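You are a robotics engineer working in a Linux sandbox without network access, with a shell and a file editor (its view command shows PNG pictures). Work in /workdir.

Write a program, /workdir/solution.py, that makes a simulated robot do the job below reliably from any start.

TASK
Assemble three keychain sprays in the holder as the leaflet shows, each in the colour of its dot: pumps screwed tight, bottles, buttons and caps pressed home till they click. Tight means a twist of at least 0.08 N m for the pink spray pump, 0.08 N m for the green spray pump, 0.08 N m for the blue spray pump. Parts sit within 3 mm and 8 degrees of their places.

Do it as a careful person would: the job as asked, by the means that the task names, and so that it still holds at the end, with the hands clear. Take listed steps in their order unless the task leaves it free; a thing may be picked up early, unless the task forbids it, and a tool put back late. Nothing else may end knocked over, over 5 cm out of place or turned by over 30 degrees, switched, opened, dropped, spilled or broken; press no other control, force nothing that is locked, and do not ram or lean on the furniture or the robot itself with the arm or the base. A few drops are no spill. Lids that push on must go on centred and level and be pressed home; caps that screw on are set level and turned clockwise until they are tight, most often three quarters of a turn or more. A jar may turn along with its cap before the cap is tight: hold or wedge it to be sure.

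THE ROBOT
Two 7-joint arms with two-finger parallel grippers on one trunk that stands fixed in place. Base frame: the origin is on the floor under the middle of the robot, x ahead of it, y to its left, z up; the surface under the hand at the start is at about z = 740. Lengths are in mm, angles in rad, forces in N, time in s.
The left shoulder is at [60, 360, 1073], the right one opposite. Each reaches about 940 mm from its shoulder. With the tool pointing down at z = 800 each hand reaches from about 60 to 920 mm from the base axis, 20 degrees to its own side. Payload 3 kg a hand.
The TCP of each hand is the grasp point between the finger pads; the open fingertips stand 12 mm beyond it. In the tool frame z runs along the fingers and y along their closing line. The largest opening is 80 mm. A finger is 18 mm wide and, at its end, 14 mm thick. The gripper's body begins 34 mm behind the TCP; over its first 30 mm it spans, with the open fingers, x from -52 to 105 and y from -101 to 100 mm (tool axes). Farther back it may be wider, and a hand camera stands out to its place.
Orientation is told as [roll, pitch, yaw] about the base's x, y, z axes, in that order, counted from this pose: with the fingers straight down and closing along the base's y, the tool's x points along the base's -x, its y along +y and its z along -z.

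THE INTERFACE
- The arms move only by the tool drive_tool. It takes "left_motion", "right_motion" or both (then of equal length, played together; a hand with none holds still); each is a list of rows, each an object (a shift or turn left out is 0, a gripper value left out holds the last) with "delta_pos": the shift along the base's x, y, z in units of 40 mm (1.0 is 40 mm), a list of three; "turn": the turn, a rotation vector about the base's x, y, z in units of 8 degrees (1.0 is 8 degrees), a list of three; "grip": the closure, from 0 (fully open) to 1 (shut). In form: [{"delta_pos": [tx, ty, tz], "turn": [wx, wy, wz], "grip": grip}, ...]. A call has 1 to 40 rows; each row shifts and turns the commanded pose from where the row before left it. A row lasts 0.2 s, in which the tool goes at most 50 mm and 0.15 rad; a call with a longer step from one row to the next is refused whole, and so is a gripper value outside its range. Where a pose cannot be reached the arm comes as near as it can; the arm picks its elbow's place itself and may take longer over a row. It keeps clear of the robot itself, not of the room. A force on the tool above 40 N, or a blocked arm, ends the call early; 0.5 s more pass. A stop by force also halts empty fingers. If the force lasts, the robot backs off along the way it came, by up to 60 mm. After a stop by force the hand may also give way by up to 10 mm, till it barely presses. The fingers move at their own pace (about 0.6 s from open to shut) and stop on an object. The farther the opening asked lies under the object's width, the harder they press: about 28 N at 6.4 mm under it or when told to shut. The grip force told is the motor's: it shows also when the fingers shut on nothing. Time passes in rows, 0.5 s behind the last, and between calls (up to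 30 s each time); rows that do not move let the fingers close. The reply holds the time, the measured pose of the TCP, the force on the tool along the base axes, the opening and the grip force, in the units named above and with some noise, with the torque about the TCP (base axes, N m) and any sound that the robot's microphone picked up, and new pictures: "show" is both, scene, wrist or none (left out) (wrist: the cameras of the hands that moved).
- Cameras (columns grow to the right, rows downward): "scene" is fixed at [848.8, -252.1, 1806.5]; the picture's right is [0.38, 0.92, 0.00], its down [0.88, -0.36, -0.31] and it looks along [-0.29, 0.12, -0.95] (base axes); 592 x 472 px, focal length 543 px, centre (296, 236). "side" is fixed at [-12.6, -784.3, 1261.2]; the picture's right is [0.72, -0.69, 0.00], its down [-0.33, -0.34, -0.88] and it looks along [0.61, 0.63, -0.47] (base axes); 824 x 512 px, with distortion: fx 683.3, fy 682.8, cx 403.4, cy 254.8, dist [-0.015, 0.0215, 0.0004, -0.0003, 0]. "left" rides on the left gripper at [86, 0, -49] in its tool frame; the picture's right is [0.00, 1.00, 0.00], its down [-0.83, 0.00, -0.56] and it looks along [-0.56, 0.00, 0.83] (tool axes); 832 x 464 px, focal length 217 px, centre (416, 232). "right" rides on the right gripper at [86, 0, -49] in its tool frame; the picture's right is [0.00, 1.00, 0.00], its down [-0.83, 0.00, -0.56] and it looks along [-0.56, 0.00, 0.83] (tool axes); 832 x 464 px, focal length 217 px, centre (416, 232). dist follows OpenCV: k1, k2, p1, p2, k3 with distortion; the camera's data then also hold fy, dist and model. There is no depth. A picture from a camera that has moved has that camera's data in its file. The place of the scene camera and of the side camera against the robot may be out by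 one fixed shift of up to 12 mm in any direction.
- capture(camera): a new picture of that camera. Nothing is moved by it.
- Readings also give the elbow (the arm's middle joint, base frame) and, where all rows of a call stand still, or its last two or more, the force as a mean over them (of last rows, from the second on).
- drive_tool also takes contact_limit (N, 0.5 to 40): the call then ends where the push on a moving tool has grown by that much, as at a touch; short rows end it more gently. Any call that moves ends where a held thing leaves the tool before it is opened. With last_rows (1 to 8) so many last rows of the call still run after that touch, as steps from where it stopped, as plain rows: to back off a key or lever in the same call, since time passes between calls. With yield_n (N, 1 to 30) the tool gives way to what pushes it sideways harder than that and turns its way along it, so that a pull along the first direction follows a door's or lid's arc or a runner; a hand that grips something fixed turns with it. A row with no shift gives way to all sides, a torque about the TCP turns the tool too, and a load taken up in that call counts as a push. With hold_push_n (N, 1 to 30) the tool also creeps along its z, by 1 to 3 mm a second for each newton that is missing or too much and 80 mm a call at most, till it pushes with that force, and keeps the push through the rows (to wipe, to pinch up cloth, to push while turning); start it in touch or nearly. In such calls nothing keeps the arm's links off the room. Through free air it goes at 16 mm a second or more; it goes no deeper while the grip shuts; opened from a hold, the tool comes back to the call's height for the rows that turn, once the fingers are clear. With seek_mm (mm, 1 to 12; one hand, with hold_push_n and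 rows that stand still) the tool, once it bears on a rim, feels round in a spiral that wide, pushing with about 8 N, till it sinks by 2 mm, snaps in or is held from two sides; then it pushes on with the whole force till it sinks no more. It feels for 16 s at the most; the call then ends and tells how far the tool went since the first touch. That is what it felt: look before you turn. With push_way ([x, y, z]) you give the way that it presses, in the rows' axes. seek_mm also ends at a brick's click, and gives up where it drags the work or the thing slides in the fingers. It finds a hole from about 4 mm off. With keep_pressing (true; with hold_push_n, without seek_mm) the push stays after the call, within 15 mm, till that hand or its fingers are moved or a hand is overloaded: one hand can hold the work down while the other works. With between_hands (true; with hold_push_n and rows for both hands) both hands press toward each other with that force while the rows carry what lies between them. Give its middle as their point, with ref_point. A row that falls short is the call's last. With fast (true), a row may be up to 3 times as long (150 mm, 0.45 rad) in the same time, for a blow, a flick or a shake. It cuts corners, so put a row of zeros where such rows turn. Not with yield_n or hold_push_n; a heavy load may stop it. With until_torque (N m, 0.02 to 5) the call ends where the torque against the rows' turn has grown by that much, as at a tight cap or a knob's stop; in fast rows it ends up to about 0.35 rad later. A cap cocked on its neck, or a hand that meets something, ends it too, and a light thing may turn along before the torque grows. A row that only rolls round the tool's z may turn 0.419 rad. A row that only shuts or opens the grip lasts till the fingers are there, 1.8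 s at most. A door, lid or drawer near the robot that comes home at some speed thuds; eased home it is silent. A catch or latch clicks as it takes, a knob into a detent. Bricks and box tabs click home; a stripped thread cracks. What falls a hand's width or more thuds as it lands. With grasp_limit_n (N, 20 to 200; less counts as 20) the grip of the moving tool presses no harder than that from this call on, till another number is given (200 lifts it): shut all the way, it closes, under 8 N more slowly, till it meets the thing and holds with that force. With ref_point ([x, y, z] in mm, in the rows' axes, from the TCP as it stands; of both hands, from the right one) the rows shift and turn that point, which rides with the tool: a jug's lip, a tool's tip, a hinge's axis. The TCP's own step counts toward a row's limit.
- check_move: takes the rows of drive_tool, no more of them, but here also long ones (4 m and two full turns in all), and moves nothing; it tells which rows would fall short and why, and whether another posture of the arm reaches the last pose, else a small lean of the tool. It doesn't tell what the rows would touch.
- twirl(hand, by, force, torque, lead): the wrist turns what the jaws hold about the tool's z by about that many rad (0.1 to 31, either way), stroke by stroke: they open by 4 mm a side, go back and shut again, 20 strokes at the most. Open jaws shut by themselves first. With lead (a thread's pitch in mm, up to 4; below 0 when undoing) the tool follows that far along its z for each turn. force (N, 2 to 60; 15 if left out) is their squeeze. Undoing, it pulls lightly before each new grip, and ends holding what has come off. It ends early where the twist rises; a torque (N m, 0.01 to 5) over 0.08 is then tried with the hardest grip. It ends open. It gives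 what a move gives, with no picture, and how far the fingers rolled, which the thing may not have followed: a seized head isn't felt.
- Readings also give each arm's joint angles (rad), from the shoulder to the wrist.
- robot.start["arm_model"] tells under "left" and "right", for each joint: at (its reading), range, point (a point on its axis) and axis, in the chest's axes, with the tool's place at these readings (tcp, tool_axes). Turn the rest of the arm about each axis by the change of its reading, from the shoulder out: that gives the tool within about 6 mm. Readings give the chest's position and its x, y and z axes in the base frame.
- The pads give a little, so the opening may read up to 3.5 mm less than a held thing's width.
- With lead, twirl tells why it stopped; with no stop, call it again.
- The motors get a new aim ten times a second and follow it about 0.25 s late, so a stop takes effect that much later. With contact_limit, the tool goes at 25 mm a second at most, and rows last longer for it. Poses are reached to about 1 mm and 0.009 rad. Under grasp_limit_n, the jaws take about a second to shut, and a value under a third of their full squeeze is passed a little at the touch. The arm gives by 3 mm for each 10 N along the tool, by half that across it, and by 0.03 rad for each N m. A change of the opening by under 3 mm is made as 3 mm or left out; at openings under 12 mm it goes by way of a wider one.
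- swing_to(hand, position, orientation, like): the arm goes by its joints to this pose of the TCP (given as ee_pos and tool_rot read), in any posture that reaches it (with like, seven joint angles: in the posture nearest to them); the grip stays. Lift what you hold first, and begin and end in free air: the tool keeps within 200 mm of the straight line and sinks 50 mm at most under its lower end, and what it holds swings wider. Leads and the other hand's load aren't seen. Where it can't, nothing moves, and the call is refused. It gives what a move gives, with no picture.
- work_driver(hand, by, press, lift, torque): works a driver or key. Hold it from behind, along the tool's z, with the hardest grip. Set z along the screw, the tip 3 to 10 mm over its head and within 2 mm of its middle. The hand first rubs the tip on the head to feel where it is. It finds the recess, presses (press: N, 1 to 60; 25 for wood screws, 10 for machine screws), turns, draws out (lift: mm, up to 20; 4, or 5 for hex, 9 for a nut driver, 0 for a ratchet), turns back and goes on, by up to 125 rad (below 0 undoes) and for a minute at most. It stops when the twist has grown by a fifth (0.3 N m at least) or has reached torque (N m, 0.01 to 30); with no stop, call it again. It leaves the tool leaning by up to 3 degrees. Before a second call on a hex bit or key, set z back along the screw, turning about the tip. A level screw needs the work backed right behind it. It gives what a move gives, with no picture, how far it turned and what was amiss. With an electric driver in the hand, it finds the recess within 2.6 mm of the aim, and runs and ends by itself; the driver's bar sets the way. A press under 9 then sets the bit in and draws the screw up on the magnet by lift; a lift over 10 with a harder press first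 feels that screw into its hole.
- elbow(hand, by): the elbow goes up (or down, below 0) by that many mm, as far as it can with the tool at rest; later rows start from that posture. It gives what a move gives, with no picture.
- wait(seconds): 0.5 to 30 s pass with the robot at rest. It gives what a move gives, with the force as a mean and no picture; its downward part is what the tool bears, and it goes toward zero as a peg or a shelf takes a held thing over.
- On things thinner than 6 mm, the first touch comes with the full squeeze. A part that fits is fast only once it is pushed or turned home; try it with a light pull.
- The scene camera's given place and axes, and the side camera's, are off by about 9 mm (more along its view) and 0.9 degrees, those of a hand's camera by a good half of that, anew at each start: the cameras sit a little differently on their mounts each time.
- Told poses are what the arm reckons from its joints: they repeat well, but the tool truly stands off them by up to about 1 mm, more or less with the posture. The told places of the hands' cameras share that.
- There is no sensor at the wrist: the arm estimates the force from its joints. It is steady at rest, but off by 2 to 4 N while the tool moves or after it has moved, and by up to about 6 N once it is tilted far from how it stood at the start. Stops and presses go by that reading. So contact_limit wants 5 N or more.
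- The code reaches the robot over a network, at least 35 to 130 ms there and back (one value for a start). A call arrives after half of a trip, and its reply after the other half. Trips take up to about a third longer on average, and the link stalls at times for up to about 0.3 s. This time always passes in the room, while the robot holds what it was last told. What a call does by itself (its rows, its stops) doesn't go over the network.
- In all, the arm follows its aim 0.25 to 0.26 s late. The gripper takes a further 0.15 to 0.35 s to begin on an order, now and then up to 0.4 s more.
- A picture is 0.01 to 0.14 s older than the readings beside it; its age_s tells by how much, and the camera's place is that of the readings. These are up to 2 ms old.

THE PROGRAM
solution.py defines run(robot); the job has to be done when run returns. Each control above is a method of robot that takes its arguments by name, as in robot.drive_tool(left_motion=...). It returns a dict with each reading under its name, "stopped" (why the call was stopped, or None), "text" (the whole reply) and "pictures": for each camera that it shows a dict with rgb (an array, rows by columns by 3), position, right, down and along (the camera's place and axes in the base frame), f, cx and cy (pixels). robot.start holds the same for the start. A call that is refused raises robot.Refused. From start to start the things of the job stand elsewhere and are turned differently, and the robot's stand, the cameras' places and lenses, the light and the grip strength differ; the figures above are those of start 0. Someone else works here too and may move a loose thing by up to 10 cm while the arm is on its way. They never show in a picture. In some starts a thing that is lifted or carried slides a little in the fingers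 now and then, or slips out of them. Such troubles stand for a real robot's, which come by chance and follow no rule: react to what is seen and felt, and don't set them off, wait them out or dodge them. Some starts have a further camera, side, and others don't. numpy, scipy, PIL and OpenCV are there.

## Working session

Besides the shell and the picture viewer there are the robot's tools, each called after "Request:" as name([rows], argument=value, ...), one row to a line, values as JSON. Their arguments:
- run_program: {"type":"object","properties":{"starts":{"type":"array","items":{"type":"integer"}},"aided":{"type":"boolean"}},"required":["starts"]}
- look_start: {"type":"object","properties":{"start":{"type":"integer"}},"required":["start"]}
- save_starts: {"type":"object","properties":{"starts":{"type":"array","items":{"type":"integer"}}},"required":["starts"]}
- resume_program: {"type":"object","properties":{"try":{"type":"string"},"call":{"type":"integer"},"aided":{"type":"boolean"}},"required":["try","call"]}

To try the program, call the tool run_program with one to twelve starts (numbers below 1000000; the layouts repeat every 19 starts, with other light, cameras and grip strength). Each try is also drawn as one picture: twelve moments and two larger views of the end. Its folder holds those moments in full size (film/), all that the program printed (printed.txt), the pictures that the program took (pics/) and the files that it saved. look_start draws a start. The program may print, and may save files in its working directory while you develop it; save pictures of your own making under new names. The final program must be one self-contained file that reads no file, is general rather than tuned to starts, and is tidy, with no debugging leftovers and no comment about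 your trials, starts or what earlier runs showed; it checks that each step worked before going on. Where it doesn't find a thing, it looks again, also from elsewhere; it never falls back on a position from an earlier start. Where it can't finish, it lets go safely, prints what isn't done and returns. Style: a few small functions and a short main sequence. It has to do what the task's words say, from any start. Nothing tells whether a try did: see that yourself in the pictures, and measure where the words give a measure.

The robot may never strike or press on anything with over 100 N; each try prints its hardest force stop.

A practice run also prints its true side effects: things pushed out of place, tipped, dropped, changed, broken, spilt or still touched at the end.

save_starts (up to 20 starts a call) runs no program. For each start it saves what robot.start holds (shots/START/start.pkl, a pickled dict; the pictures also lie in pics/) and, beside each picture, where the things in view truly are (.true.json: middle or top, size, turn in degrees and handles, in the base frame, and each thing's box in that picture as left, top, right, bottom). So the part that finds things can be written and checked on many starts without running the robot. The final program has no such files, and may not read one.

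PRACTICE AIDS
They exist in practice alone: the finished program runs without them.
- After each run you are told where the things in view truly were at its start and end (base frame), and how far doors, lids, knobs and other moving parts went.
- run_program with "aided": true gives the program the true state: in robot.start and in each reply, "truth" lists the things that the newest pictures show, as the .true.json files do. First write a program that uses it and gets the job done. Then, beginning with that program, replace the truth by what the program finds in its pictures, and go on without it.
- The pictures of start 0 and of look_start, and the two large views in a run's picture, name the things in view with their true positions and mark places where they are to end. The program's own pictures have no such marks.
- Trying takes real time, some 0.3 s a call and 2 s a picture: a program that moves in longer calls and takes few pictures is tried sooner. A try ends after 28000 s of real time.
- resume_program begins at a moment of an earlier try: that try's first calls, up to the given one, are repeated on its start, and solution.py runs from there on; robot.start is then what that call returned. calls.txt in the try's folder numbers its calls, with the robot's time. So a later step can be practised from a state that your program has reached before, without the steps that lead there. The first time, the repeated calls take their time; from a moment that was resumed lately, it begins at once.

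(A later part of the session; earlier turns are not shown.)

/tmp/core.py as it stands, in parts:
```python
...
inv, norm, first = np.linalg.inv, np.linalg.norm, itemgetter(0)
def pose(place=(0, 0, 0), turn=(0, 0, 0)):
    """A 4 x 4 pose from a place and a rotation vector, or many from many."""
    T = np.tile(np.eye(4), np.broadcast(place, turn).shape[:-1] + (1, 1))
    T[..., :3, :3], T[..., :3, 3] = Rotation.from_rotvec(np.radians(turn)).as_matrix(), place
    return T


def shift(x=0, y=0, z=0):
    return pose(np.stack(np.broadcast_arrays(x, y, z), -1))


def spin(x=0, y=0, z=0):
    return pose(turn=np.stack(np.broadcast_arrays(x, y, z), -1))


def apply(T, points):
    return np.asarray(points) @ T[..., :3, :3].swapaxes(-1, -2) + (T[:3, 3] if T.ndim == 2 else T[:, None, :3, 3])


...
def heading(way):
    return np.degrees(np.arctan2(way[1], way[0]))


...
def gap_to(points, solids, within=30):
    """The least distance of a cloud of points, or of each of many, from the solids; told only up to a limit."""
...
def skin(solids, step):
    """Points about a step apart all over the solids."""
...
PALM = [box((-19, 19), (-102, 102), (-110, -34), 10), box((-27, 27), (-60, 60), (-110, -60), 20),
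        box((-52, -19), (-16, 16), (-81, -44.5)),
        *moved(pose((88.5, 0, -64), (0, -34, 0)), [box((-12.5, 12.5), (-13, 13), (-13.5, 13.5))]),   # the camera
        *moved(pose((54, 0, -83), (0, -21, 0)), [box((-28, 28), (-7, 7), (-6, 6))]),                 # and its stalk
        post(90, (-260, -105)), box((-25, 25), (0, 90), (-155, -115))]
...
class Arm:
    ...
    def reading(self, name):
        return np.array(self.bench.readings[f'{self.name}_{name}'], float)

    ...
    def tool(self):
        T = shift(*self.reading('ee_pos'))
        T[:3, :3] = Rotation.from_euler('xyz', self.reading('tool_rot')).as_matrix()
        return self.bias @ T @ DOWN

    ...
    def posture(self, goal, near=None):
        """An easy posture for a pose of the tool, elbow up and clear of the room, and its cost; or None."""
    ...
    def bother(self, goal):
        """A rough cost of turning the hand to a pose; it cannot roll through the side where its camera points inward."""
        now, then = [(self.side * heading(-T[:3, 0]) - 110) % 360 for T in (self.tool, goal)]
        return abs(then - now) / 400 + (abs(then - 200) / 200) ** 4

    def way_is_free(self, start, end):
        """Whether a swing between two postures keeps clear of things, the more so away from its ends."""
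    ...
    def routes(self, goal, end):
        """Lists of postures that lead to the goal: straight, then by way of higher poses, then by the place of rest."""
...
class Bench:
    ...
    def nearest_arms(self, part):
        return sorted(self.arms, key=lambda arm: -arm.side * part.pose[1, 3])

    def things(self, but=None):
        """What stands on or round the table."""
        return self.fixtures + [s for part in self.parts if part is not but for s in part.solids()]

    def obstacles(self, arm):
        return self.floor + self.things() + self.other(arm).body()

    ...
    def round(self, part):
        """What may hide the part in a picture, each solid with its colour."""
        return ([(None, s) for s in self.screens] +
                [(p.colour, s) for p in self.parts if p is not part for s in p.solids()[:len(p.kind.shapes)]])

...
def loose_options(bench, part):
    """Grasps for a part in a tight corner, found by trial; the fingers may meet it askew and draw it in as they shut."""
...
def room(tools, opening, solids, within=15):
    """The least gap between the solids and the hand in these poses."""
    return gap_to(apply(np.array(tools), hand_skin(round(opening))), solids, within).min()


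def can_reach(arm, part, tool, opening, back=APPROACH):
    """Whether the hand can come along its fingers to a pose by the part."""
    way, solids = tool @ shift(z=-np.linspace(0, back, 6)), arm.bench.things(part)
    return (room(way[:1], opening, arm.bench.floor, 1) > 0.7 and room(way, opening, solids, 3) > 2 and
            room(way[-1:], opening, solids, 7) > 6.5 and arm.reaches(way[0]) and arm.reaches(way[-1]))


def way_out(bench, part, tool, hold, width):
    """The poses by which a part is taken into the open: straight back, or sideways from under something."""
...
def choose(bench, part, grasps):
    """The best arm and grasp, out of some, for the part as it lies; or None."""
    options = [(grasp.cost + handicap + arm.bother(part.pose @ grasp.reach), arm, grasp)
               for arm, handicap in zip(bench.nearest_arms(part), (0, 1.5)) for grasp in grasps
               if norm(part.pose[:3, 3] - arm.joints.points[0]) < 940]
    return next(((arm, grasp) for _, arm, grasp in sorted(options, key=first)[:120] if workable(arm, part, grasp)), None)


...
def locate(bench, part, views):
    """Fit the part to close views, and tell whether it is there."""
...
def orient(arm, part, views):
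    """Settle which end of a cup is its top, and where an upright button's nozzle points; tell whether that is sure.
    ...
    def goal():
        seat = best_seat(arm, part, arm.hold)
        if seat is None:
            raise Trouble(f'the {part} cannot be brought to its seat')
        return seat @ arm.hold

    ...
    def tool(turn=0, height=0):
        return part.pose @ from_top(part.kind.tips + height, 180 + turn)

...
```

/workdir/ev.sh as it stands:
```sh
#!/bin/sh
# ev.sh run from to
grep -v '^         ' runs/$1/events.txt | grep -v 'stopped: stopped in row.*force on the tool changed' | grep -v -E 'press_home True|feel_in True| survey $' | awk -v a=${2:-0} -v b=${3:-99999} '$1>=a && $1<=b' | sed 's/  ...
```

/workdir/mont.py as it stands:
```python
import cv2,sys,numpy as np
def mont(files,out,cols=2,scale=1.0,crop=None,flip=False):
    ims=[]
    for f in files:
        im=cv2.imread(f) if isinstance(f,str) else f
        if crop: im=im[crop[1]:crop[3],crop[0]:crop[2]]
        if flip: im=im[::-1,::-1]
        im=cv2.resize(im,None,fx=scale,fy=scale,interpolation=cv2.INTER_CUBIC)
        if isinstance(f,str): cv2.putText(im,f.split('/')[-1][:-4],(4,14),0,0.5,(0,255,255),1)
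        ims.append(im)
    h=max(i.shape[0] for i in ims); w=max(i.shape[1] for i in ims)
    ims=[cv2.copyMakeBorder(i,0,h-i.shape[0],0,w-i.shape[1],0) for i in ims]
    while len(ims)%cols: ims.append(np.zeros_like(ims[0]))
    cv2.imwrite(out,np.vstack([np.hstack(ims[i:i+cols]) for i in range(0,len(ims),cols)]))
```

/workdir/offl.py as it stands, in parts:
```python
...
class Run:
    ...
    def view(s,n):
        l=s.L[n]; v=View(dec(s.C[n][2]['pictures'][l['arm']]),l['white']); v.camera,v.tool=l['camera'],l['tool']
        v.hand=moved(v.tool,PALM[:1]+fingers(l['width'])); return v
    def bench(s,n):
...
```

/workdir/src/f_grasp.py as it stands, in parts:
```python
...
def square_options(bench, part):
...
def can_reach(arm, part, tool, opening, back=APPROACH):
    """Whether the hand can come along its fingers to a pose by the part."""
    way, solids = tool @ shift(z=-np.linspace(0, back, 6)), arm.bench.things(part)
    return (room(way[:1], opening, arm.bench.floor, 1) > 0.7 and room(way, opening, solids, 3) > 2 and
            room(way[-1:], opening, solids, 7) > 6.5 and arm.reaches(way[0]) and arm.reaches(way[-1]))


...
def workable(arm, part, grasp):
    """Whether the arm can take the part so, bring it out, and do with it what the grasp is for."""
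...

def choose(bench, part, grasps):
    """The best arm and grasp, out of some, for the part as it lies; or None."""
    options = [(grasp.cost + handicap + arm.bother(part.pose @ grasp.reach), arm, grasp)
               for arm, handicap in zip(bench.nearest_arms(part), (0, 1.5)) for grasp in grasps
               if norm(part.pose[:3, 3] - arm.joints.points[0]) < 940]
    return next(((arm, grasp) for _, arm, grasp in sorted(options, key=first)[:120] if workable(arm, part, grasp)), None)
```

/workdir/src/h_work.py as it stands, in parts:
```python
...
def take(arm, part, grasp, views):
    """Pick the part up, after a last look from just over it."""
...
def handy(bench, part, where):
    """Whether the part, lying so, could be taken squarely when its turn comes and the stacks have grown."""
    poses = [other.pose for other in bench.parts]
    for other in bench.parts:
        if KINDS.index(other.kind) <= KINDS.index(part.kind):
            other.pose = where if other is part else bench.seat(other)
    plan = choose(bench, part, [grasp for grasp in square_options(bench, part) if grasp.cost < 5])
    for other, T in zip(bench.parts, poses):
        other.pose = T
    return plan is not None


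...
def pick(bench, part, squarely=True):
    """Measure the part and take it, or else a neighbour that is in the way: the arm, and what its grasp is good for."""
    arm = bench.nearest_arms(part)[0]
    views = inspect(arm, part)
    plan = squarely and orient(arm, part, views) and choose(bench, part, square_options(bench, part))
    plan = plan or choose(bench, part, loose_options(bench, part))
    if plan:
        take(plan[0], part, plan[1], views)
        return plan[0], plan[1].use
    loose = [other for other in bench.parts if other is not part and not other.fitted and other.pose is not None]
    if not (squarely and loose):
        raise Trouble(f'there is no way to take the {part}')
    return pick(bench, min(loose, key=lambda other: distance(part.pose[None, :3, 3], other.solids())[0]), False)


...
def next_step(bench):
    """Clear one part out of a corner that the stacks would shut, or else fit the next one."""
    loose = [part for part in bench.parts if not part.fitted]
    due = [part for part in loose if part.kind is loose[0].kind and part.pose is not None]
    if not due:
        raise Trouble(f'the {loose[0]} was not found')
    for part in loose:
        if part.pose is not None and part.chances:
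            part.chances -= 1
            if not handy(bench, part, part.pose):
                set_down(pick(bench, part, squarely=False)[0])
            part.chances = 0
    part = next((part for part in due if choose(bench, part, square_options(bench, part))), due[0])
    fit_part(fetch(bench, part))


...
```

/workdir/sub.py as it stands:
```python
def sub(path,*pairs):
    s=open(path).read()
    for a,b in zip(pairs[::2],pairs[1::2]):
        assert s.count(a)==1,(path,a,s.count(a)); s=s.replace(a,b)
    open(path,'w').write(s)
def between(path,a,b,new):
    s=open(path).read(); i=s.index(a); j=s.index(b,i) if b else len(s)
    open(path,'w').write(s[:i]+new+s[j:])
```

```bash
cd /workdir && export OMP_NUM_THREADS=1 OPENBLAS_NUM_THREADS=1 && (python cl.py 017_start76 901 906 "green cap"; echo; python cl.py 017_start76 1027 1035 "blue button"; echo; python cl.py 017_start77 808 813 "blue button"; echo; python cl.py 017_start83 192 196 "pink mini"; echo; python cl.py 017_start91 876 882 "green cap"; echo; python cl.py 017_start94 708 716 "green button"; echo;  python cl.py 017_start94 808 813 "blue button") | cut -c1-150
```

```text
901 drive r 7r [0.4 0 -33 ] contact=7 -> [484.3 -382 762.7] [-0 0 -39] F[-1 0 -0] w31.2 T[484 -381 760] t0 y144.0
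902 drive r 1r grip 0 grasp_l=200 -> [484.3 -382.2 762.7] [-0 0 -39] F[-1 0 -0] w21.8 T[484 -382 761] t1 y144.0
903 drive r 2r [-0.6 0.6 14.1] -> [483.7 -381.2 777 ] [-0 0 -39] F[-0 -0 -2] w21.8 T[483 -381 775] t1 y145.0
904 drive r 4r [0 -0.4 49.8] -> [483.3 -381.5 827.3] [0 0 -39] F[0 -1 -3] w21.8 T[483 -381 825] t0 y145.0
905 swing r to [586 -285 818] [0 0 -39] -> [563.7 -311.2 819.8] [-1 0 -39] F[1 -1 -1] w0.0 T[542 -335 760] t0 y155.0 STOP
906 drive r 1r grip 14 grasp_l=200 -> [563.2 -313.9 820.3] [-1 0 -39] F[0 -0 -0] w14.0 T[542 -335 760] t0 y155.0

1027 drive r 5r [0 0 -8] contact=6 -> [748.8 -371.1 763.3] [-1 26 1] F[-1 -1 1] w25.7 STOP
1028 drive r 1r [0 0 1] -> [748.6 -371.1 764.4] [-1 26 1] F[-1 -2 0] w25.7
1029 drive r 1r grip 0 grasp_l=200 -> [748.3 -370.4 764.1] [-1 26 1] F[-1 -2 -0] w12.0
1030 drive r 2r [5.7 -0.4 13 ] -> [753.5 -371 776.6] [-1 26 2] F[-1 0 -3] w12.0
1031 drive r 3r [35.5 0.2 0.5] -> [765.1 -371.1 777.5] [-1 26 1] F[-1 -1 -1] w12.0
1032 drive r 4r [23.9 0.3 49.6] -> [765.9 -371.1 783.6] [-1 25 1] F[-1 -0 -1] w12.0
1033 swing r to [767 -371 877] [-1 25 1] -> [766.4 -370.7 877.2] [-1 26 1] F[-1 -2 -2] w12.0
1034 swing r to [691 -346 848] [-0 26 1] -> [760.5 -367.1 871.9] [-1 25 1] F[-0 -1 -1] w0.0 STOPheard: thud
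1035 drive r 1r grip 14 grasp_l=200 -> [761.3 -366.7 871.3] [-1 25 1] F[0 -0 0] w14.0

808 drive r 1r [0 0 1] -> [487.4 -362.3 761.1] [0 -0 175] F[1 -2 0] w26.9
809 drive r 1r grip 0 grasp_l=200 -> [487.3 -362.2 761.2] [0 -0 175] F[1 -2 0] w11.4
810 drive r 1r [-1 -0.1 13.5] -> [485.6 -362.5 774.3] [0 -0 175] F[-1 -0 2] w11.4
811 drive r 4r [0.7 0.2 50.4] -> [486.8 -362.5 824.7] [0 0 176] F[1 0 4] w11.4
812 swing r to [506 -249 832] [-10 -16 133] -> [506.1 -259.1 831.7] [-9 -15 136] F[-0 -0 0] w0.0 STOP
813 drive r 1r grip 14 grasp_l=200 -> [506.1 -259.6 831.5] [-9 -15 136] F[0 -1 0] w13.9

192 drive l 7r [-0.9 3.3 -32.4] contact=7 -> [484.1 89.4 766 ] [6 0 20] F[0 1 2] w47.8 T[513 99 765] t90 y19.0
193 drive l 1r grip 0 grasp_l=22 -> [484.2 89.4 766.3] [6 0 20] F[0 1 3] w33.8 T[513 100 765] t90 y-72.0
194 drive l 2r [0.5 -1.6 13.9] -> [485.7 87.9 780.7] [6 0 20] F[-0 2 0] w33.5 T[514 98 780] t90 y-71.0
195 drive l 4r [-1 -0.1 49.5] -> [484.3 87.6 830.5] [6 0 20] F[1 -0 -0] w0.0 T[487 97 765] t90 y-9.0 STOP
196 drive l 1r grip 14 grasp_l=200 -> [484.4 87.7 830.5] [6 0 20] F[1 -0 -0] w14.0 T[487 97 765] t90 y-9.0

876 drive r 1r [0 0 1] -> [512.3 -101.9 753.4] [-0 -0 -179] F[-0 -1 0] w36.2 T[503 -101 751] t90 y-90.0
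877 drive r 1r grip 0 grasp_l=200 -> [512.2 -101.9 753.4] [-0 -0 -179] F[-1 -1 0] w21.1 T[502 -102 753] t90 y-87.0
878 drive r 1r [-0.2 -0.1 13.9] -> [511.9 -102.4 767.2] [0 -0 -179] F[0 -2 0] w21.1 T[502 -103 766] t90 y-87.0
879 drive r 4r [0.1 0.4 50.1] -> [512.2 -101.7 817.2] [0 0 -179] F[1 -0 0] w21.1 T[502 -102 816] t90 y-87.0
880 swing r to [556 -59 831] [-10 -17 136] -> [556.3 -58.9 830.8] [-10 -18 136] F[-1 -0 -0] w20.8 T[550 -52 833] t73 y-142.0
881 swing r to [611 -0 867] [0 -45 90] -> [592.4 -19.1 852 ] [-3 -36 104] F[-2 -1 -1] w0.0 T[605 -4 759] t90 y-155.0 STOP
882 drive r 1r grip 14 grasp_l=200 -> [592.1 -18.8 852 ] [-3 -36 104] F[-2 -0 -2] w14.1 T[608 -2 759] t90 y-155.0

708 drive r 1r [0.3 0.1 -12.2] -> [668.1 -413.2 799.2] [0 0 -173] F[-1 -0 1] w27.2 T[668 -414 754] t0 y149.0
709 drive r 7r [-1 -0.6 -32.9] contact=7 -> [666.8 -414.1 766 ] [0 0 -173] F[0 -0 0] w27.2 T[668 -414 754] t0 y149.0
710 drive r 1r grip 0 grasp_l=200 -> [666.8 -414.1 766 ] [0 0 -174] F[0 -0 1] w12.2 T[668 -414 755] t0 y149.0
711 drive r 2r [0.3 0.3 14.3] -> [667.6 -414 780.7] [0 -0 -173] F[0 -0 1] w12.2 T[669 -414 769] t0 y150.0
712 drive r 4r [-0.5 0.2 49.6] -> [666.6 -413.8 830.8] [0 0 -173] F[0 0 -0] w12.2 T[668 -414 819] t0 y149.0
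713 swing r to [667 -414 877] [0 0 -173] -> [667.2 -414 876.4] [0 0 -173] F[-1 -0 -0] w12.2 T[669 -414 865] t0 y149.0
714 swing r to [683 -297 884] [1 -0 111] -> [682.8 -298.1 883.5] [0 0 111] F[-1 -1 0] w12.2 T[683 -300 872] t0 y74.0
715 swing r to [676 -173 896] [0 1 35] -> [682 -221.8 890.3] [1 0 65] F[-1 0 -0] w0.0 T[681 -236 754] t0 y20.0 STOPheard: thud
716 drive r 1r grip 14 grasp_l=200 -> [682.1 -223.6 890.1] [1 1 65] F[-1 -1 0] w14.1 T[681 -236 754] t0 y20.0

808 drive r 1r [0 0 1] -> [614.1 -456.7 753.4] [0 -0 91] F[-1 0 -0] w26.8
809 drive r 1r grip 0 grasp_l=200 -> [614.8 -456.3 753.3] [0 -0 91] F[-2 -0 -0] w12.2
810 drive r 2r [-0 -0.2 15 ] -> [614.3 -456.5 768 ] [0 -0 91] F[-0 -0 -1] w12.2
811 drive r 4r [0.5 0 50.3] -> [614.7 -456.6 818.8] [-0 0 91] F[-0 -1 -0] w12.2
812 swing r to [640 -366 833] [-0 2 26] -> [635.2 -387.1 828.6] [0 2 40] F[0 -1 0] w0.0 STOP
813 drive r 1r grip 14 grasp_l=200 -> [634.9 -387.7 828.4] [1 2 40] F[-0 -0 -0] w14.1
```

```bash
cd /workdir && export OMP_NUM_THREADS=1 OPENBLAS_NUM_THREADS=1 && ./ev.sh 017_start92 0 200; ./ev.sh 017_start92 740 900 | grep -v -E "lower|press|heard"; echo; python cl.py 017_start91 633 640 | cut -c1-120;  echo; python cl.py 017_start92 333 346 | cut -c1-120; ./ev.sh 017_start76 803 870
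```

```text
 38 67 inspect pink bottle left err [-1.6 0.4 -0.1] tilt 90/90 
 47 81 take pink bottle left move cost 1.0 w 32.7 
 52 92 lower pink bottle over 0.2 F [0.7 0.1 -0.2] 
 54 94 set_down left 
 60 102 inspect blue bottle left err [-1.5 0.3 -0.1] tilt 90/90 
 68 115 take blue bottle left move cost 0.9 w 32.7 
 73 125 lower blue bottle over -0.2 F [-0.1 -1.2 2.7] 
 75 127 set_down left 
 84 146 inspect green button right err [0.0 0.7 -0.6] tilt 90/92 yaw 2/-88.0 
 84 146 TROUBLE there is no way to take the green button
 123 213 inspect green button right err [0.1 0.6 -0.6] tilt 90/92 yaw 176/-88.0 
 123 213 TROUBLE there is no way to take the green button
 161 283 inspect green cap right err [0.6 1.4 -0.1] tilt 0/0 
 175 306 take green cap right move cost 1.1 w 21.3 
 180 314 lower green cap over -0.3 F [-0.4 -0.1 4.5] 
 184 317 set_down right 
 191 329 inspect pink bumper left err [-1.0 0.9 -0.1] tilt 0/0 
 191 329 orient pink bumper True views 2 err [-1.0 0.9 -0.1] tilt 0/0 
 200 342 take pink bumper left fit cost 0.2 w 38.7 
 745 1234 inspect blue button right 
 755 1251 TROUBLE the blue button has been moved
 794 1308 inspect green button right err [0.1 0.8 -0.6] tilt 90/92 yaw 176/-88.0 
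 813 1341 orient green button True views 7 err [0.1 0.5 -0.6] tilt 90/92 yaw 180/-88.0 
 822 1355 take green button right move cost 9.7 w 12.0 
 832 1368 set_down right 
 838 1375 inspect green button right err [0.4 0.2 0.4] tilt 90/90 yaw -1/-91.0 
 838 1375 orient green button True views 2 err [0.4 0.2 0.4] tilt 90/90 yaw -1/-91.0 
 849 1389 take green button right pass cost 2.8 w 11.7 
 856 1400 measure_hold green button right slide 0.8 d(tool) [0.2 0.8 -0.0] [-0.0 -0.0 -0.0] err [0.4 -2.2 -1.9] tilt 45/45 yaw -90/11.0 
 864 1412 hand_over green button to left w 12.0 
 867 1415 measure_hold green button left slide 2.1 d(tool) [0.0 0.0 0.0] [0.0 0.0 0.0] err [0.4 0.3 -3.7] tilt 0/5 yaw 180/-78.0 
 877 1428 bearing green button 12.1 err [-1.1 0.4 -0.1] tilt 0/0 yaw 180/-78.0 
 885 1436 bearing green button -0.8 err [-1.1 0.4 -0.1] tilt 0/0 yaw 180/-90.0 
 886 1438 fit_part DONE green button err [-1.1 0.4 -0.1] tilt 0/0 yaw 180/-90.0 
 898 1454 inspect blue button right 

633 swing l to [588 25 838] [-0 -0 -70] -> [588.1 25.2 838 ] [-1 -0 -70] F[-2 1 -1] w80.0
634 swing l to [588 27 800] [0 -0 0] -> [587.6 27.5 799.9] [0 -0 0] F[-0 1 -1] w80.0
635 capture left
636 drive l 1r grip 27 grasp_l=200 -> [587.5 27.3 800.3] [-0 -0 0] F[0 0 -0] w27.2
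637 drive l 5r [-0.1 0.1 60 ] -> [588.2 27.3 859.7] [0 -0 0] F[-1 1 -2] w27.2
638 swing l to [550 263 995] [-3 1 0] -> [550.1 263 994.6] [-3 1 0] F[1 0 -1] w27.2
639 swing l to [401 426 1040] [0 -0 0] -> [400.1 425.9 1039.9] [-0 0 -0] F[-1 1 -0] w27.2
640 drive l 1r grip 80 grasp_l=200 -> [400.2 425.7 1040 ] [0 0 -0] F[-1 1 0] w80.0

333 swing r to [553 29 901] [25 -11 45] -> [553.5 28.6 901.1] [25 -11 45] F[0 1 0] w32.7
334 swing r to [590 107 867] [0 -0 90] -> [590.1 105.9 866.4] [-0 0 90] F[-1 0 -0] w33.6
335 capture right
336 drive l 1r grip 80 grasp_l=200 -> [400.2 526.4 1040.2] [-0 0 -0] F[0 0 -0] w79.8
337 swing l to [523 362 1019] [-17 -25 -14] -> [522.8 362.6 1019.2] [-16 -25 -15] F[-0 1 0] w79.8
338 swing l to [538 244 960] [-16 -35 -17] -> [538 244.1 960.1] [-16 -36 -17] F[0 1 0] w79.8
339 swing l to [437. 177. 872.] [ -0. -25. -25.] REF
340 swing l to [538 244 960] [-16 -36 -17] -> [538.1 244.2 960 ] [-16 -35 -17] F[0 1 0] w79.8
341 swing l to [437. 177. 872.] [ -0. -25. -25.] REF
342 swing l to [410 190 897] [-0 -25 -25] -> [409.2 190 896.9] [0 -25 -25] F[-0 0 -1] w79.8
343 capture left
344 swing l to [508 294 989] [-13 -26 -17] -> [508 294.3 988.9] [-14 -26 -17] F[1 1 -0] w79.8
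345 swing l to [400 526 1040] [0 -0 0] -> [400.9 525.8 1040.3] [0 -0 0] F[0 0 0] w79.8
346 swing r to [590 106 845] [-0 0 90] -> [590.2 105.7 845.4] [-0 0 90] F[1 -0 1] w33.6
 803 1321 fit_part DONE green button err [-0.4 -0.1 0.1] tilt 0/0 yaw -180/-90.0 
 813 1338 TROUBLE the blue button is not where it was
 853 1401 inspect blue button right 
 853 1401 orient blue button True views 2 
 860 1414 inspect pink cap right err [0.2 -0.3 0.1] tilt 0/0 
 870 1427 take pink cap right move cost 0.3 w 21.6 
```

```bash
cd /workdir && export OMP_NUM_THREADS=1 OPENBLAS_NUM_THREADS=1 && cat > t47.py <<'E'
from offl import *
import offl
R=Run('017_start92')
for n0 in (84,123,813):
    n=max(k for k in R.L if k<=n0); b=R.bench(n); p=b.P['green button']
    ns=[k for k in R.L if n-14<k<=n and 'inspect' in R.L[k]['tags'] or k==n]
    locate(b,p,[R.view(k) for k in ns])
    print(n,apply(inv(b.origin),p.pose[:3,3]),p.pose[:3,2])
    for s in range(1,6):
        b.surveys=s; t=time.time(); G=loose_options(b,p); pl=choose(b,p,G)
        why=[]
        for g in sorted(G,key=first)[:40]:
            arm=b.arms[1]; tool=p.pose@g.reach
            why.append('o' if room([g.reach], g.opening, p.kind.solids, 1) < 0.5 else 'f' if room([tool],g.opening,b.floor,1)<=.7 else 'c' if room(tool@shift(z=-np.linspace(0,45,6)),g.opening,b.things(p),3)<=2 else 'C' if room([tool@shift(z=-45)],g.opening,b.things(p),7)<=6.5 else 'r' if not can_reach(arm,p,tool,g.opening) else 'w' if not way_out(b,p,tool,g.hold,13) else '+')
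        print(s,len(G),round(min([g.cost for g in G],default=0),1),pl and round(pl[1].cost,1),''.join(why),round(time.time()-t,1))
E
python t47.py; grep -h "green button" runs/013_start35/events.txt runs/014_start54/events.txt | grep -E "take|TROUBLE"
```

```text
84 [ 131.43 -187.91  -20.5 ] [ 1.    0.06 -0.  ]
1 11 7.0 None ccccccfcccc 1.8
2 8 6.6 9.1 cc+ccccc 1.7
3 6 7.8 None cccccf 1.8
4 7 6.6 None ccccccc 1.6
5 10 8.4 9.7 ccc+cfccfc 1.7
123 [ 131.47 -188.02  -20.5 ] [ 1.   -0.05  0.  ]
1 9 8.6 8.6 +cccfcccf 1.7
2 4 9.6 None cccc 1.6
3 10 7.9 9.0 c+cfcccfcf 1.5
4 6 7.2 8.2 c+cccc 1.7
5 7 7.6 7.6 +cccccf 1.5
813 [ 131.16 -188.53  -20.5 ] [ 1.   -0.06  0.  ]
1 7 7.8 8.7 cc+ccfc 2.3
2 6 7.6 7.6 +ccffc 2.2
3 8 7.6 7.8 c+cccccf 2.2
4 6 9.6 None ccfcff 2.1
5 6 6.2 6.2 +cccff 2.2
  95    165 take green button right move cost 6.0 w 12.2 
 101    163 take green button right move cost 8.3 w 12.2 
 631   1079 take green button right pass cost 2.8 w 11.5 
 674   1145 take green button left fit cost 0.2 w 12.2 
```

```bash
cd /workdir && export OMP_NUM_THREADS=1 OPENBLAS_NUM_THREADS=1 && cat > t48.py <<'E'
from offl import *
R=Run('017_start92')
n=max(k for k in R.L if k<=84); b=R.bench(n); p=b.P['green button']
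locate(b,p,[R.view(k) for k in R.L if n-14<k<=n and 'inspect' in R.L[k]['tags']])
for s in (1,3,4):
    b.surveys=s
    for g in sorted(loose_options(b,p),key=first)[:5]:
        tool=p.pose@g.reach; way=tool@shift(z=-np.linspace(0,45,6))
        print(round(g.cost,1),np.array([room([T],g.opening,b.things(p),9) for T in way]).round(1),'wrist',gap_to(apply(way,skin(PALM[5:],16)),b.things(p),9).min().round(1),'dir',tool[:3,2],round(g.opening))
E
python t48.py
```

```text
7.0 [1.7 2.1 9.  9.  9.  9. ] wrist 9.0 dir [ 0.11  0.   -0.99] 24
7.2 [1.9 2.7 9.  9.  9.  9. ] wrist 9.0 dir [ 0.11 -0.01 -0.99] 55
7.6 [2.  2.3 4.9 9.  9.  9. ] wrist 9.0 dir [ 0.09  0.06 -0.99] 42
9.9 [1.6 2.3 9.  9.  9.  9. ] wrist 9.0 dir [ 0.09  0.03 -1.  ] 39
11.7 [1.4 4.8 9.  9.  9.  9. ] wrist 9.0 dir [ 0.06  0.1  -0.99] 78
7.8 [1.7 1.7 9.  9.  9.  9. ] wrist 9.0 dir [ 0.1   0.01 -0.99] 25
8.6 [1.6 2.7 9.  9.  9.  9. ] wrist 9.0 dir [ 0.08 -0.05 -1.  ] 32
9.0 [1.5 1.8 9.  9.  9.  9. ] wrist 9.0 dir [ 0.1  -0.02 -0.99] 32
9.4 [2.  2.5 9.  9.  9.  9. ] wrist 9.0 dir [ 0.11 -0.06 -0.99] 29
9.8 [1.7 1.5 9.  9.  9.  9. ] wrist 9.0 dir [ 0.13 -0.05 -0.99] 25
6.6 [1.7 1.5 9.  9.  9.  9. ] wrist 9.0 dir [ 0.12  0.02 -0.99] 31
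7.8 [1.8 2.4 9.  9.  9.  9. ] wrist 9.0 dir [ 0.1  -0.04 -0.99] 41
8.0 [0.8 1.3 8.7 8.7 8.9 9. ] wrist 9.0 dir [ 0.09 -0.04 -0.99] 22
10.1 [1.  1.6 9.  9.  9.  9. ] wrist 9.0 dir [ 0.08  0.   -1.  ] 54
10.1 [1.9 2.  2.4 9.  9.  9. ] wrist 9.0 dir [ 0.1   0.03 -0.99] 64
```

```bash
cd /workdir && export OMP_NUM_THREADS=1 OPENBLAS_NUM_THREADS=1 && python - <<'E'
from sub import *
sub('src/f_grasp.py',"room(way, opening, solids, 3) > 2 and","room(way, opening, solids, 2) > 1.4 and")
E
python t47.py | cut -c1-30 | awk '{printf "%s | ", $0}'; echo; cat > t49.py <<'E'
from offl import *
R=Run('017_start91'); b=R.bench(635); p=b.P['pink button']; V=[R.view(k) for k in R.L if 628<k<=635 and 'inspect' in R.L[k]['tags']]
locate(b,p,V); orient(b.arms[0],p,V); p.pose=p.pose@spin(z=150)
arm,g=choose(b,p,square_options(b,p)); goal=p.pose@g.reach@shift(z=-45)
b.readings['left_grip_width']=27.2
print(arm.name,g.cost,goal[:3,3],heading(-goal[:3,0]),arm.reading('joint angles'))
end=arm.posture(goal)[0]; print(end)
for r in arm.routes(goal,end):
    print([None if q is None else arm.way_is_free(a,q) for a,q in zip([arm.reading('joint angles')]+r,r) if a is not None])
print(room([arm.tool],27,b.obstacles(arm)),room([goal],27,b.obstacles(arm)), [round(room([shift(z=z)@arm.tool],27,b.obstacles(arm),30),1) for z in range(0,100,10)])
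E
python t49.py
```

```text
84 [ 131.43 -187.91  -20.5 ] [ | 1 11 7.0 7.0 ccccccfcccc 1.7 | 2 8 6.6 6.6 cc+ccccc 1.6 | 3 6 7.8 7.8 cccccf 1.6 | 4 7 6.6 6.6 ccccccc 1.5 | 5 10 8.4 9.7 ccc+cfccfc 1.6 | 123 [ 131.47 -188.02  -20.5 ]  | 1 9 8.6 8.6 +cccfcccf 1.6 | 2 4 9.6 10.9 cccc 1.8 | 3 10 7.9 9.0 c+cfcccfcf 1.6 | 4 6 7.2 7.2 c+cccc 2.0 | 5 7 7.6 7.6 +cccccf 1.7 | 813 [ 131.16 -188.53  -20.5 ]  | 1 7 7.8 8.2 cc+ccfc 2.2 | 2 6 7.6 7.6 +ccffc 2.2 | 3 8 7.6 7.8 c+cccccf 2.2 | 4 6 9.6 9.6 ccfcff 2.2 | 5 6 6.2 6.2 +cccff 2.7 | 
left 1.559603332828568 [587.87  26.86 806.99] 102.62721736988128 [ 0.68  0.64 -0.12  1.92  0.13  0.59  0.48]
[ 1.32  0.85 -0.81  1.86  0.85  0.81  1.84]
[False]
[True, False]
[False, False]
[True, True, False]
[True, False]
[None]
[True, None]
[True, False]
[None]
[True, None]
[True, False]
[None]
[True, None]
[True, False]
[True, True, None]
15.0 12.02044622946513 [np.float64(19.1), np.float64(27.1), np.float64(30.0), np.float64(30.0), np.float64(30.0), np.float64(30.0), np.float64(30.0), np.float64(30.0), np.float64(30.0), np.float64(30.0)]
```

```bash
cd /workdir && export OMP_NUM_THREADS=1 OPENBLAS_NUM_THREADS=1 && python - <<'E'
from sub import *
between('src/f_grasp.py','def choose',None,'''def plans(bench, part, grasps):
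    """The arms and grasps, out of some, that would do for the part as it lies; best first."""
    options = [(grasp.cost + handicap + arm.bother(part.pose @ grasp.reach), arm, grasp)
               for arm, handicap in zip(bench.nearest_arms(part), (0, 1.5)) for grasp in grasps
               if norm(part.pose[:3, 3] - arm.joints.points[0]) < 940]
    return ((arm, grasp) for _, arm, grasp in sorted(options, key=first)[:120] if workable(arm, part, grasp))
''')
sub('src/h_work.py',
"""    plan = choose(bench, part, [grasp for grasp in square_options(bench, part) if grasp.cost < 5])
""","""    possible = any(plans(bench, part, [grasp for grasp in square_options(bench, part) if grasp.cost < 5]))
""",
"    return plan is not None\n","    return possible\n",
"""    plan = squarely and orient(arm, part, views) and choose(bench, part, square_options(bench, part))
    plan = plan or choose(bench, part, loose_options(bench, part))
    if plan:
        take(plan[0], part, plan[1], views)
        return plan[0], plan[1].use
""","""    for options in [square_options] * (squarely and orient(arm, part, views)) + [loose_options]:
        for taker, grasp in islice(plans(bench, part, options(bench, part)), 8):
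            with suppress(NoWay):
                take(taker, part, grasp, views)
                return taker, grasp.use
""",
"if choose(bench, part, square_options(bench, part))), due[0])","if any(plans(bench, part, square_options(bench, part)))), due[0])")
E
cat > lint.py <<'E'
import ast,glob,re,collections
s=''.join(open(f).read() for f in sorted(glob.glob('/workdir/src/*.py'))); t=ast.parse(s)
loads=collections.Counter([n.id for n in ast.walk(t) if isinstance(n,ast.Name) and isinstance(n.ctx,ast.Load)]+[n.attr for n in ast.walk(t) if isinstance(n,ast.Attribute) and isinstance(n.ctx,ast.Load)])
for n in ast.walk(t):
    names=[]
    if isinstance(n,(ast.FunctionDef,ast.ClassDef)): names=[n.name]
    if isinstance(n,(ast.Import,ast.ImportFrom)): names=[a.asname or a.name for a in n.names]
    if isinstance(n,ast.Name) and isinstance(n.ctx,ast.Store): names=[n.id]
    if isinstance(n,ast.Attribute) and isinstance(n.ctx,ast.Store): names=[n.attr]
    for x in names:
        if not loads[x] and not x.startswith('_'): print('unused',x,n.lineno)
    if isinstance(n,ast.FunctionDef):
        L={m.id for m in ast.walk(n) if isinstance(m,ast.Name) and isinstance(m.ctx,ast.Load)}
        for m in ast.walk(n):
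            if isinstance(m,ast.Name) and isinstance(m.ctx,ast.Store) and m.id not in L and m.id!='_': print('unused local',n.name,m.id)
            if isinstance(m,ast.arg) and m.arg not in L and m.arg!='self': print('unused arg',n.name,m.arg)
        if n.end_lineno-n.lineno>24: print('long',n.name,n.end_lineno-n.lineno)
print(len(s.splitlines()),'lines;',sum(len(l)>120 for l in s.splitlines()),'over 120')
for f in sorted(glob.glob('/workdir/src/*.py')):
    for i,l in enumerate(open(f),1):
        if len(l)>121: print(f[13:],i,l.rstrip())
E
python lint.py
```

```text
long fit 28
long loose_options 33
long measure_hold 28
unused run 1675
1684 lines; 30 over 120
b_model.py 48 BUMPER = Kind('bumper', [box((-20, 20), (-20, 20), (-11, 11), 9)], [hull(box((-19.5, 19.5), (-19.5, 19.5), (-10.5, 10.5), 10))],
b_model.py 51               [hull(box((-16.3, 16.3), (-16.3, 16.3), (-31.3, 24.5), 7), post(18, (30, 32))), hull(post(13.5, (30, 50.5)))],
b_model.py 56 PUMP = Kind('pump', [post(24, (-8, 8)), post(18, (8, 14)), post(4, (14, 21)), post(7, (-15, -8)), post(3.3, (-71, -15))],
c_view.py 145         x = x + least_squares(lambda dx: errors(x + dx - 1), np.ones(10), loss='soft_l1', f_scale=0.3, diff_step=0.01).x - 1
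d_arm.py 169         """A rough cost of turning the hand to a pose; it cannot roll through the side where its camera points inward."""
d_arm.py 194         return all(q is not None for q in route) and all(map(self.way_is_free, [self.reading('joint angles')] + route, route))
d_arm.py 202         """Go through the postures in short swings, which keep to the way that was checked; go back if one is stopped."""
d_parts.py 45     """How far out the colour's edge lies from each outline point, whether there is one, and whether that can be told."""
d_parts.py 71                 chosen.append((view, blockers, [s for (colour, s), on in zip(others, line) if on and colour == part.colour]))
d_parts.py 89             slope = np.c_[normals, -(normals * q[:, :2]).sum(1) / q[:, 2]] * view.f / unit / q[:, 2:] @ view.camera[:3, :3].T
d_parts.py 127         poses = np.array([pose(middle, (0, 0, yaw)) @ spin(y=tilt) for yaw in range(0, 360, 4) for tilt in (90, 80, 100)])
d_parts.py 131         return [(poses[3 * i + scores[i].argmax()], 0.4 * min(best[i], 0.8) - 0.2) for i in sorted(peaks, key=best.item)[-3:]]
d_parts.py 159         some = some[(distance(some, bench.furniture) > 1) & (distance(some, moved(bench.origin, LEAFLET + CLUTTER)) > 7)]
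e_bench.py 102     """Pictures of the arm's half of the bench and of the holder, from all sides and each time from a little elsewhere."""
e_bench.py 108             views.append(view_from(arm, eye @ spin(z=arm.side * (yaw + np.array([0, 25, -25, 50, -50]))) @ shift(x=86) @ DOWN))
f_grasp.py 41     found = [(cost, shift(z=z) @ spin(z=roll), not kind.square) for cost, z in spots for roll in rolls(kind)[::1 if kind.square else 3]]
f_grasp.py 68     """Grasps for a part in a tight corner, found by trial; the fingers may meet it askew and draw it in as they shut."""
f_grasp.py 126         way = np.array([start + (aside - start) * share for share in (0.25, 0.5, 0.75)] + list(shift(z=np.arange(0, 76, 15)) @ aside))
f_grasp.py 135     return next((seat for seat in seats[np.argsort(costs)] if can_reach(arm, part, seat @ hold, part.kind.width + 12, 70)), None)
g_look.py 44     tools = [shift(*lower_end) @ spin(z=heading(arm.tool[:3, 1]) + side + aside) @ shift(-back, 0, height) @ spin(y=-lean) @ DOWN
g_look.py 45              for back, height, lean in ((170, 45, 25), (200, 70, 25), (250, 70, 0)) for aside in (25, -25, 0) for side in (0, 180)]
g_look.py 87     """How far from its x the pale nozzle of a button shows in a view, and how well the view faces it (0 if not at all)."""
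g_look.py 110     strips = np.array([colours([(x, y, 2) for x in (14, 16, 18)]).mean(1) @ TINTS[colour] for y in (-4.5, -1.5, 1.5, 4.5)])
g_look.py 137             turn, seen = max((nozzle(view, aligned(bench, part, view), part.colour) for view in views), key=itemgetter(1))
h_work.py 6     """Where the fingertips are very low, feel for the floor and keep just over it, so that they do not rub as they move."""
h_work.py 101             room(way @ arm.hold, opening, things) > 0.6 * margin and can_reach(arm, arm.part, way[0] @ arm.hold, opening))
h_work.py 173     """Lower the part onto its seat and press it; on a rim, feel round, then try a little aside. Tell whether it is on."""
h_work.py 250     """How far from the dot a seated collar's ring or a seated button's nozzle points; a quarter turn if it is hidden."""
h_work.py 259     """Turn a seated collar or button till it points at the dot; turning a little too far and back leaves the stack straight."""
h_work.py 295     if part.kind.pushes and bench.clicks - bench.pops <= sum(bool(other.fitted and other.kind.pushes) for other in bench.parts):
```

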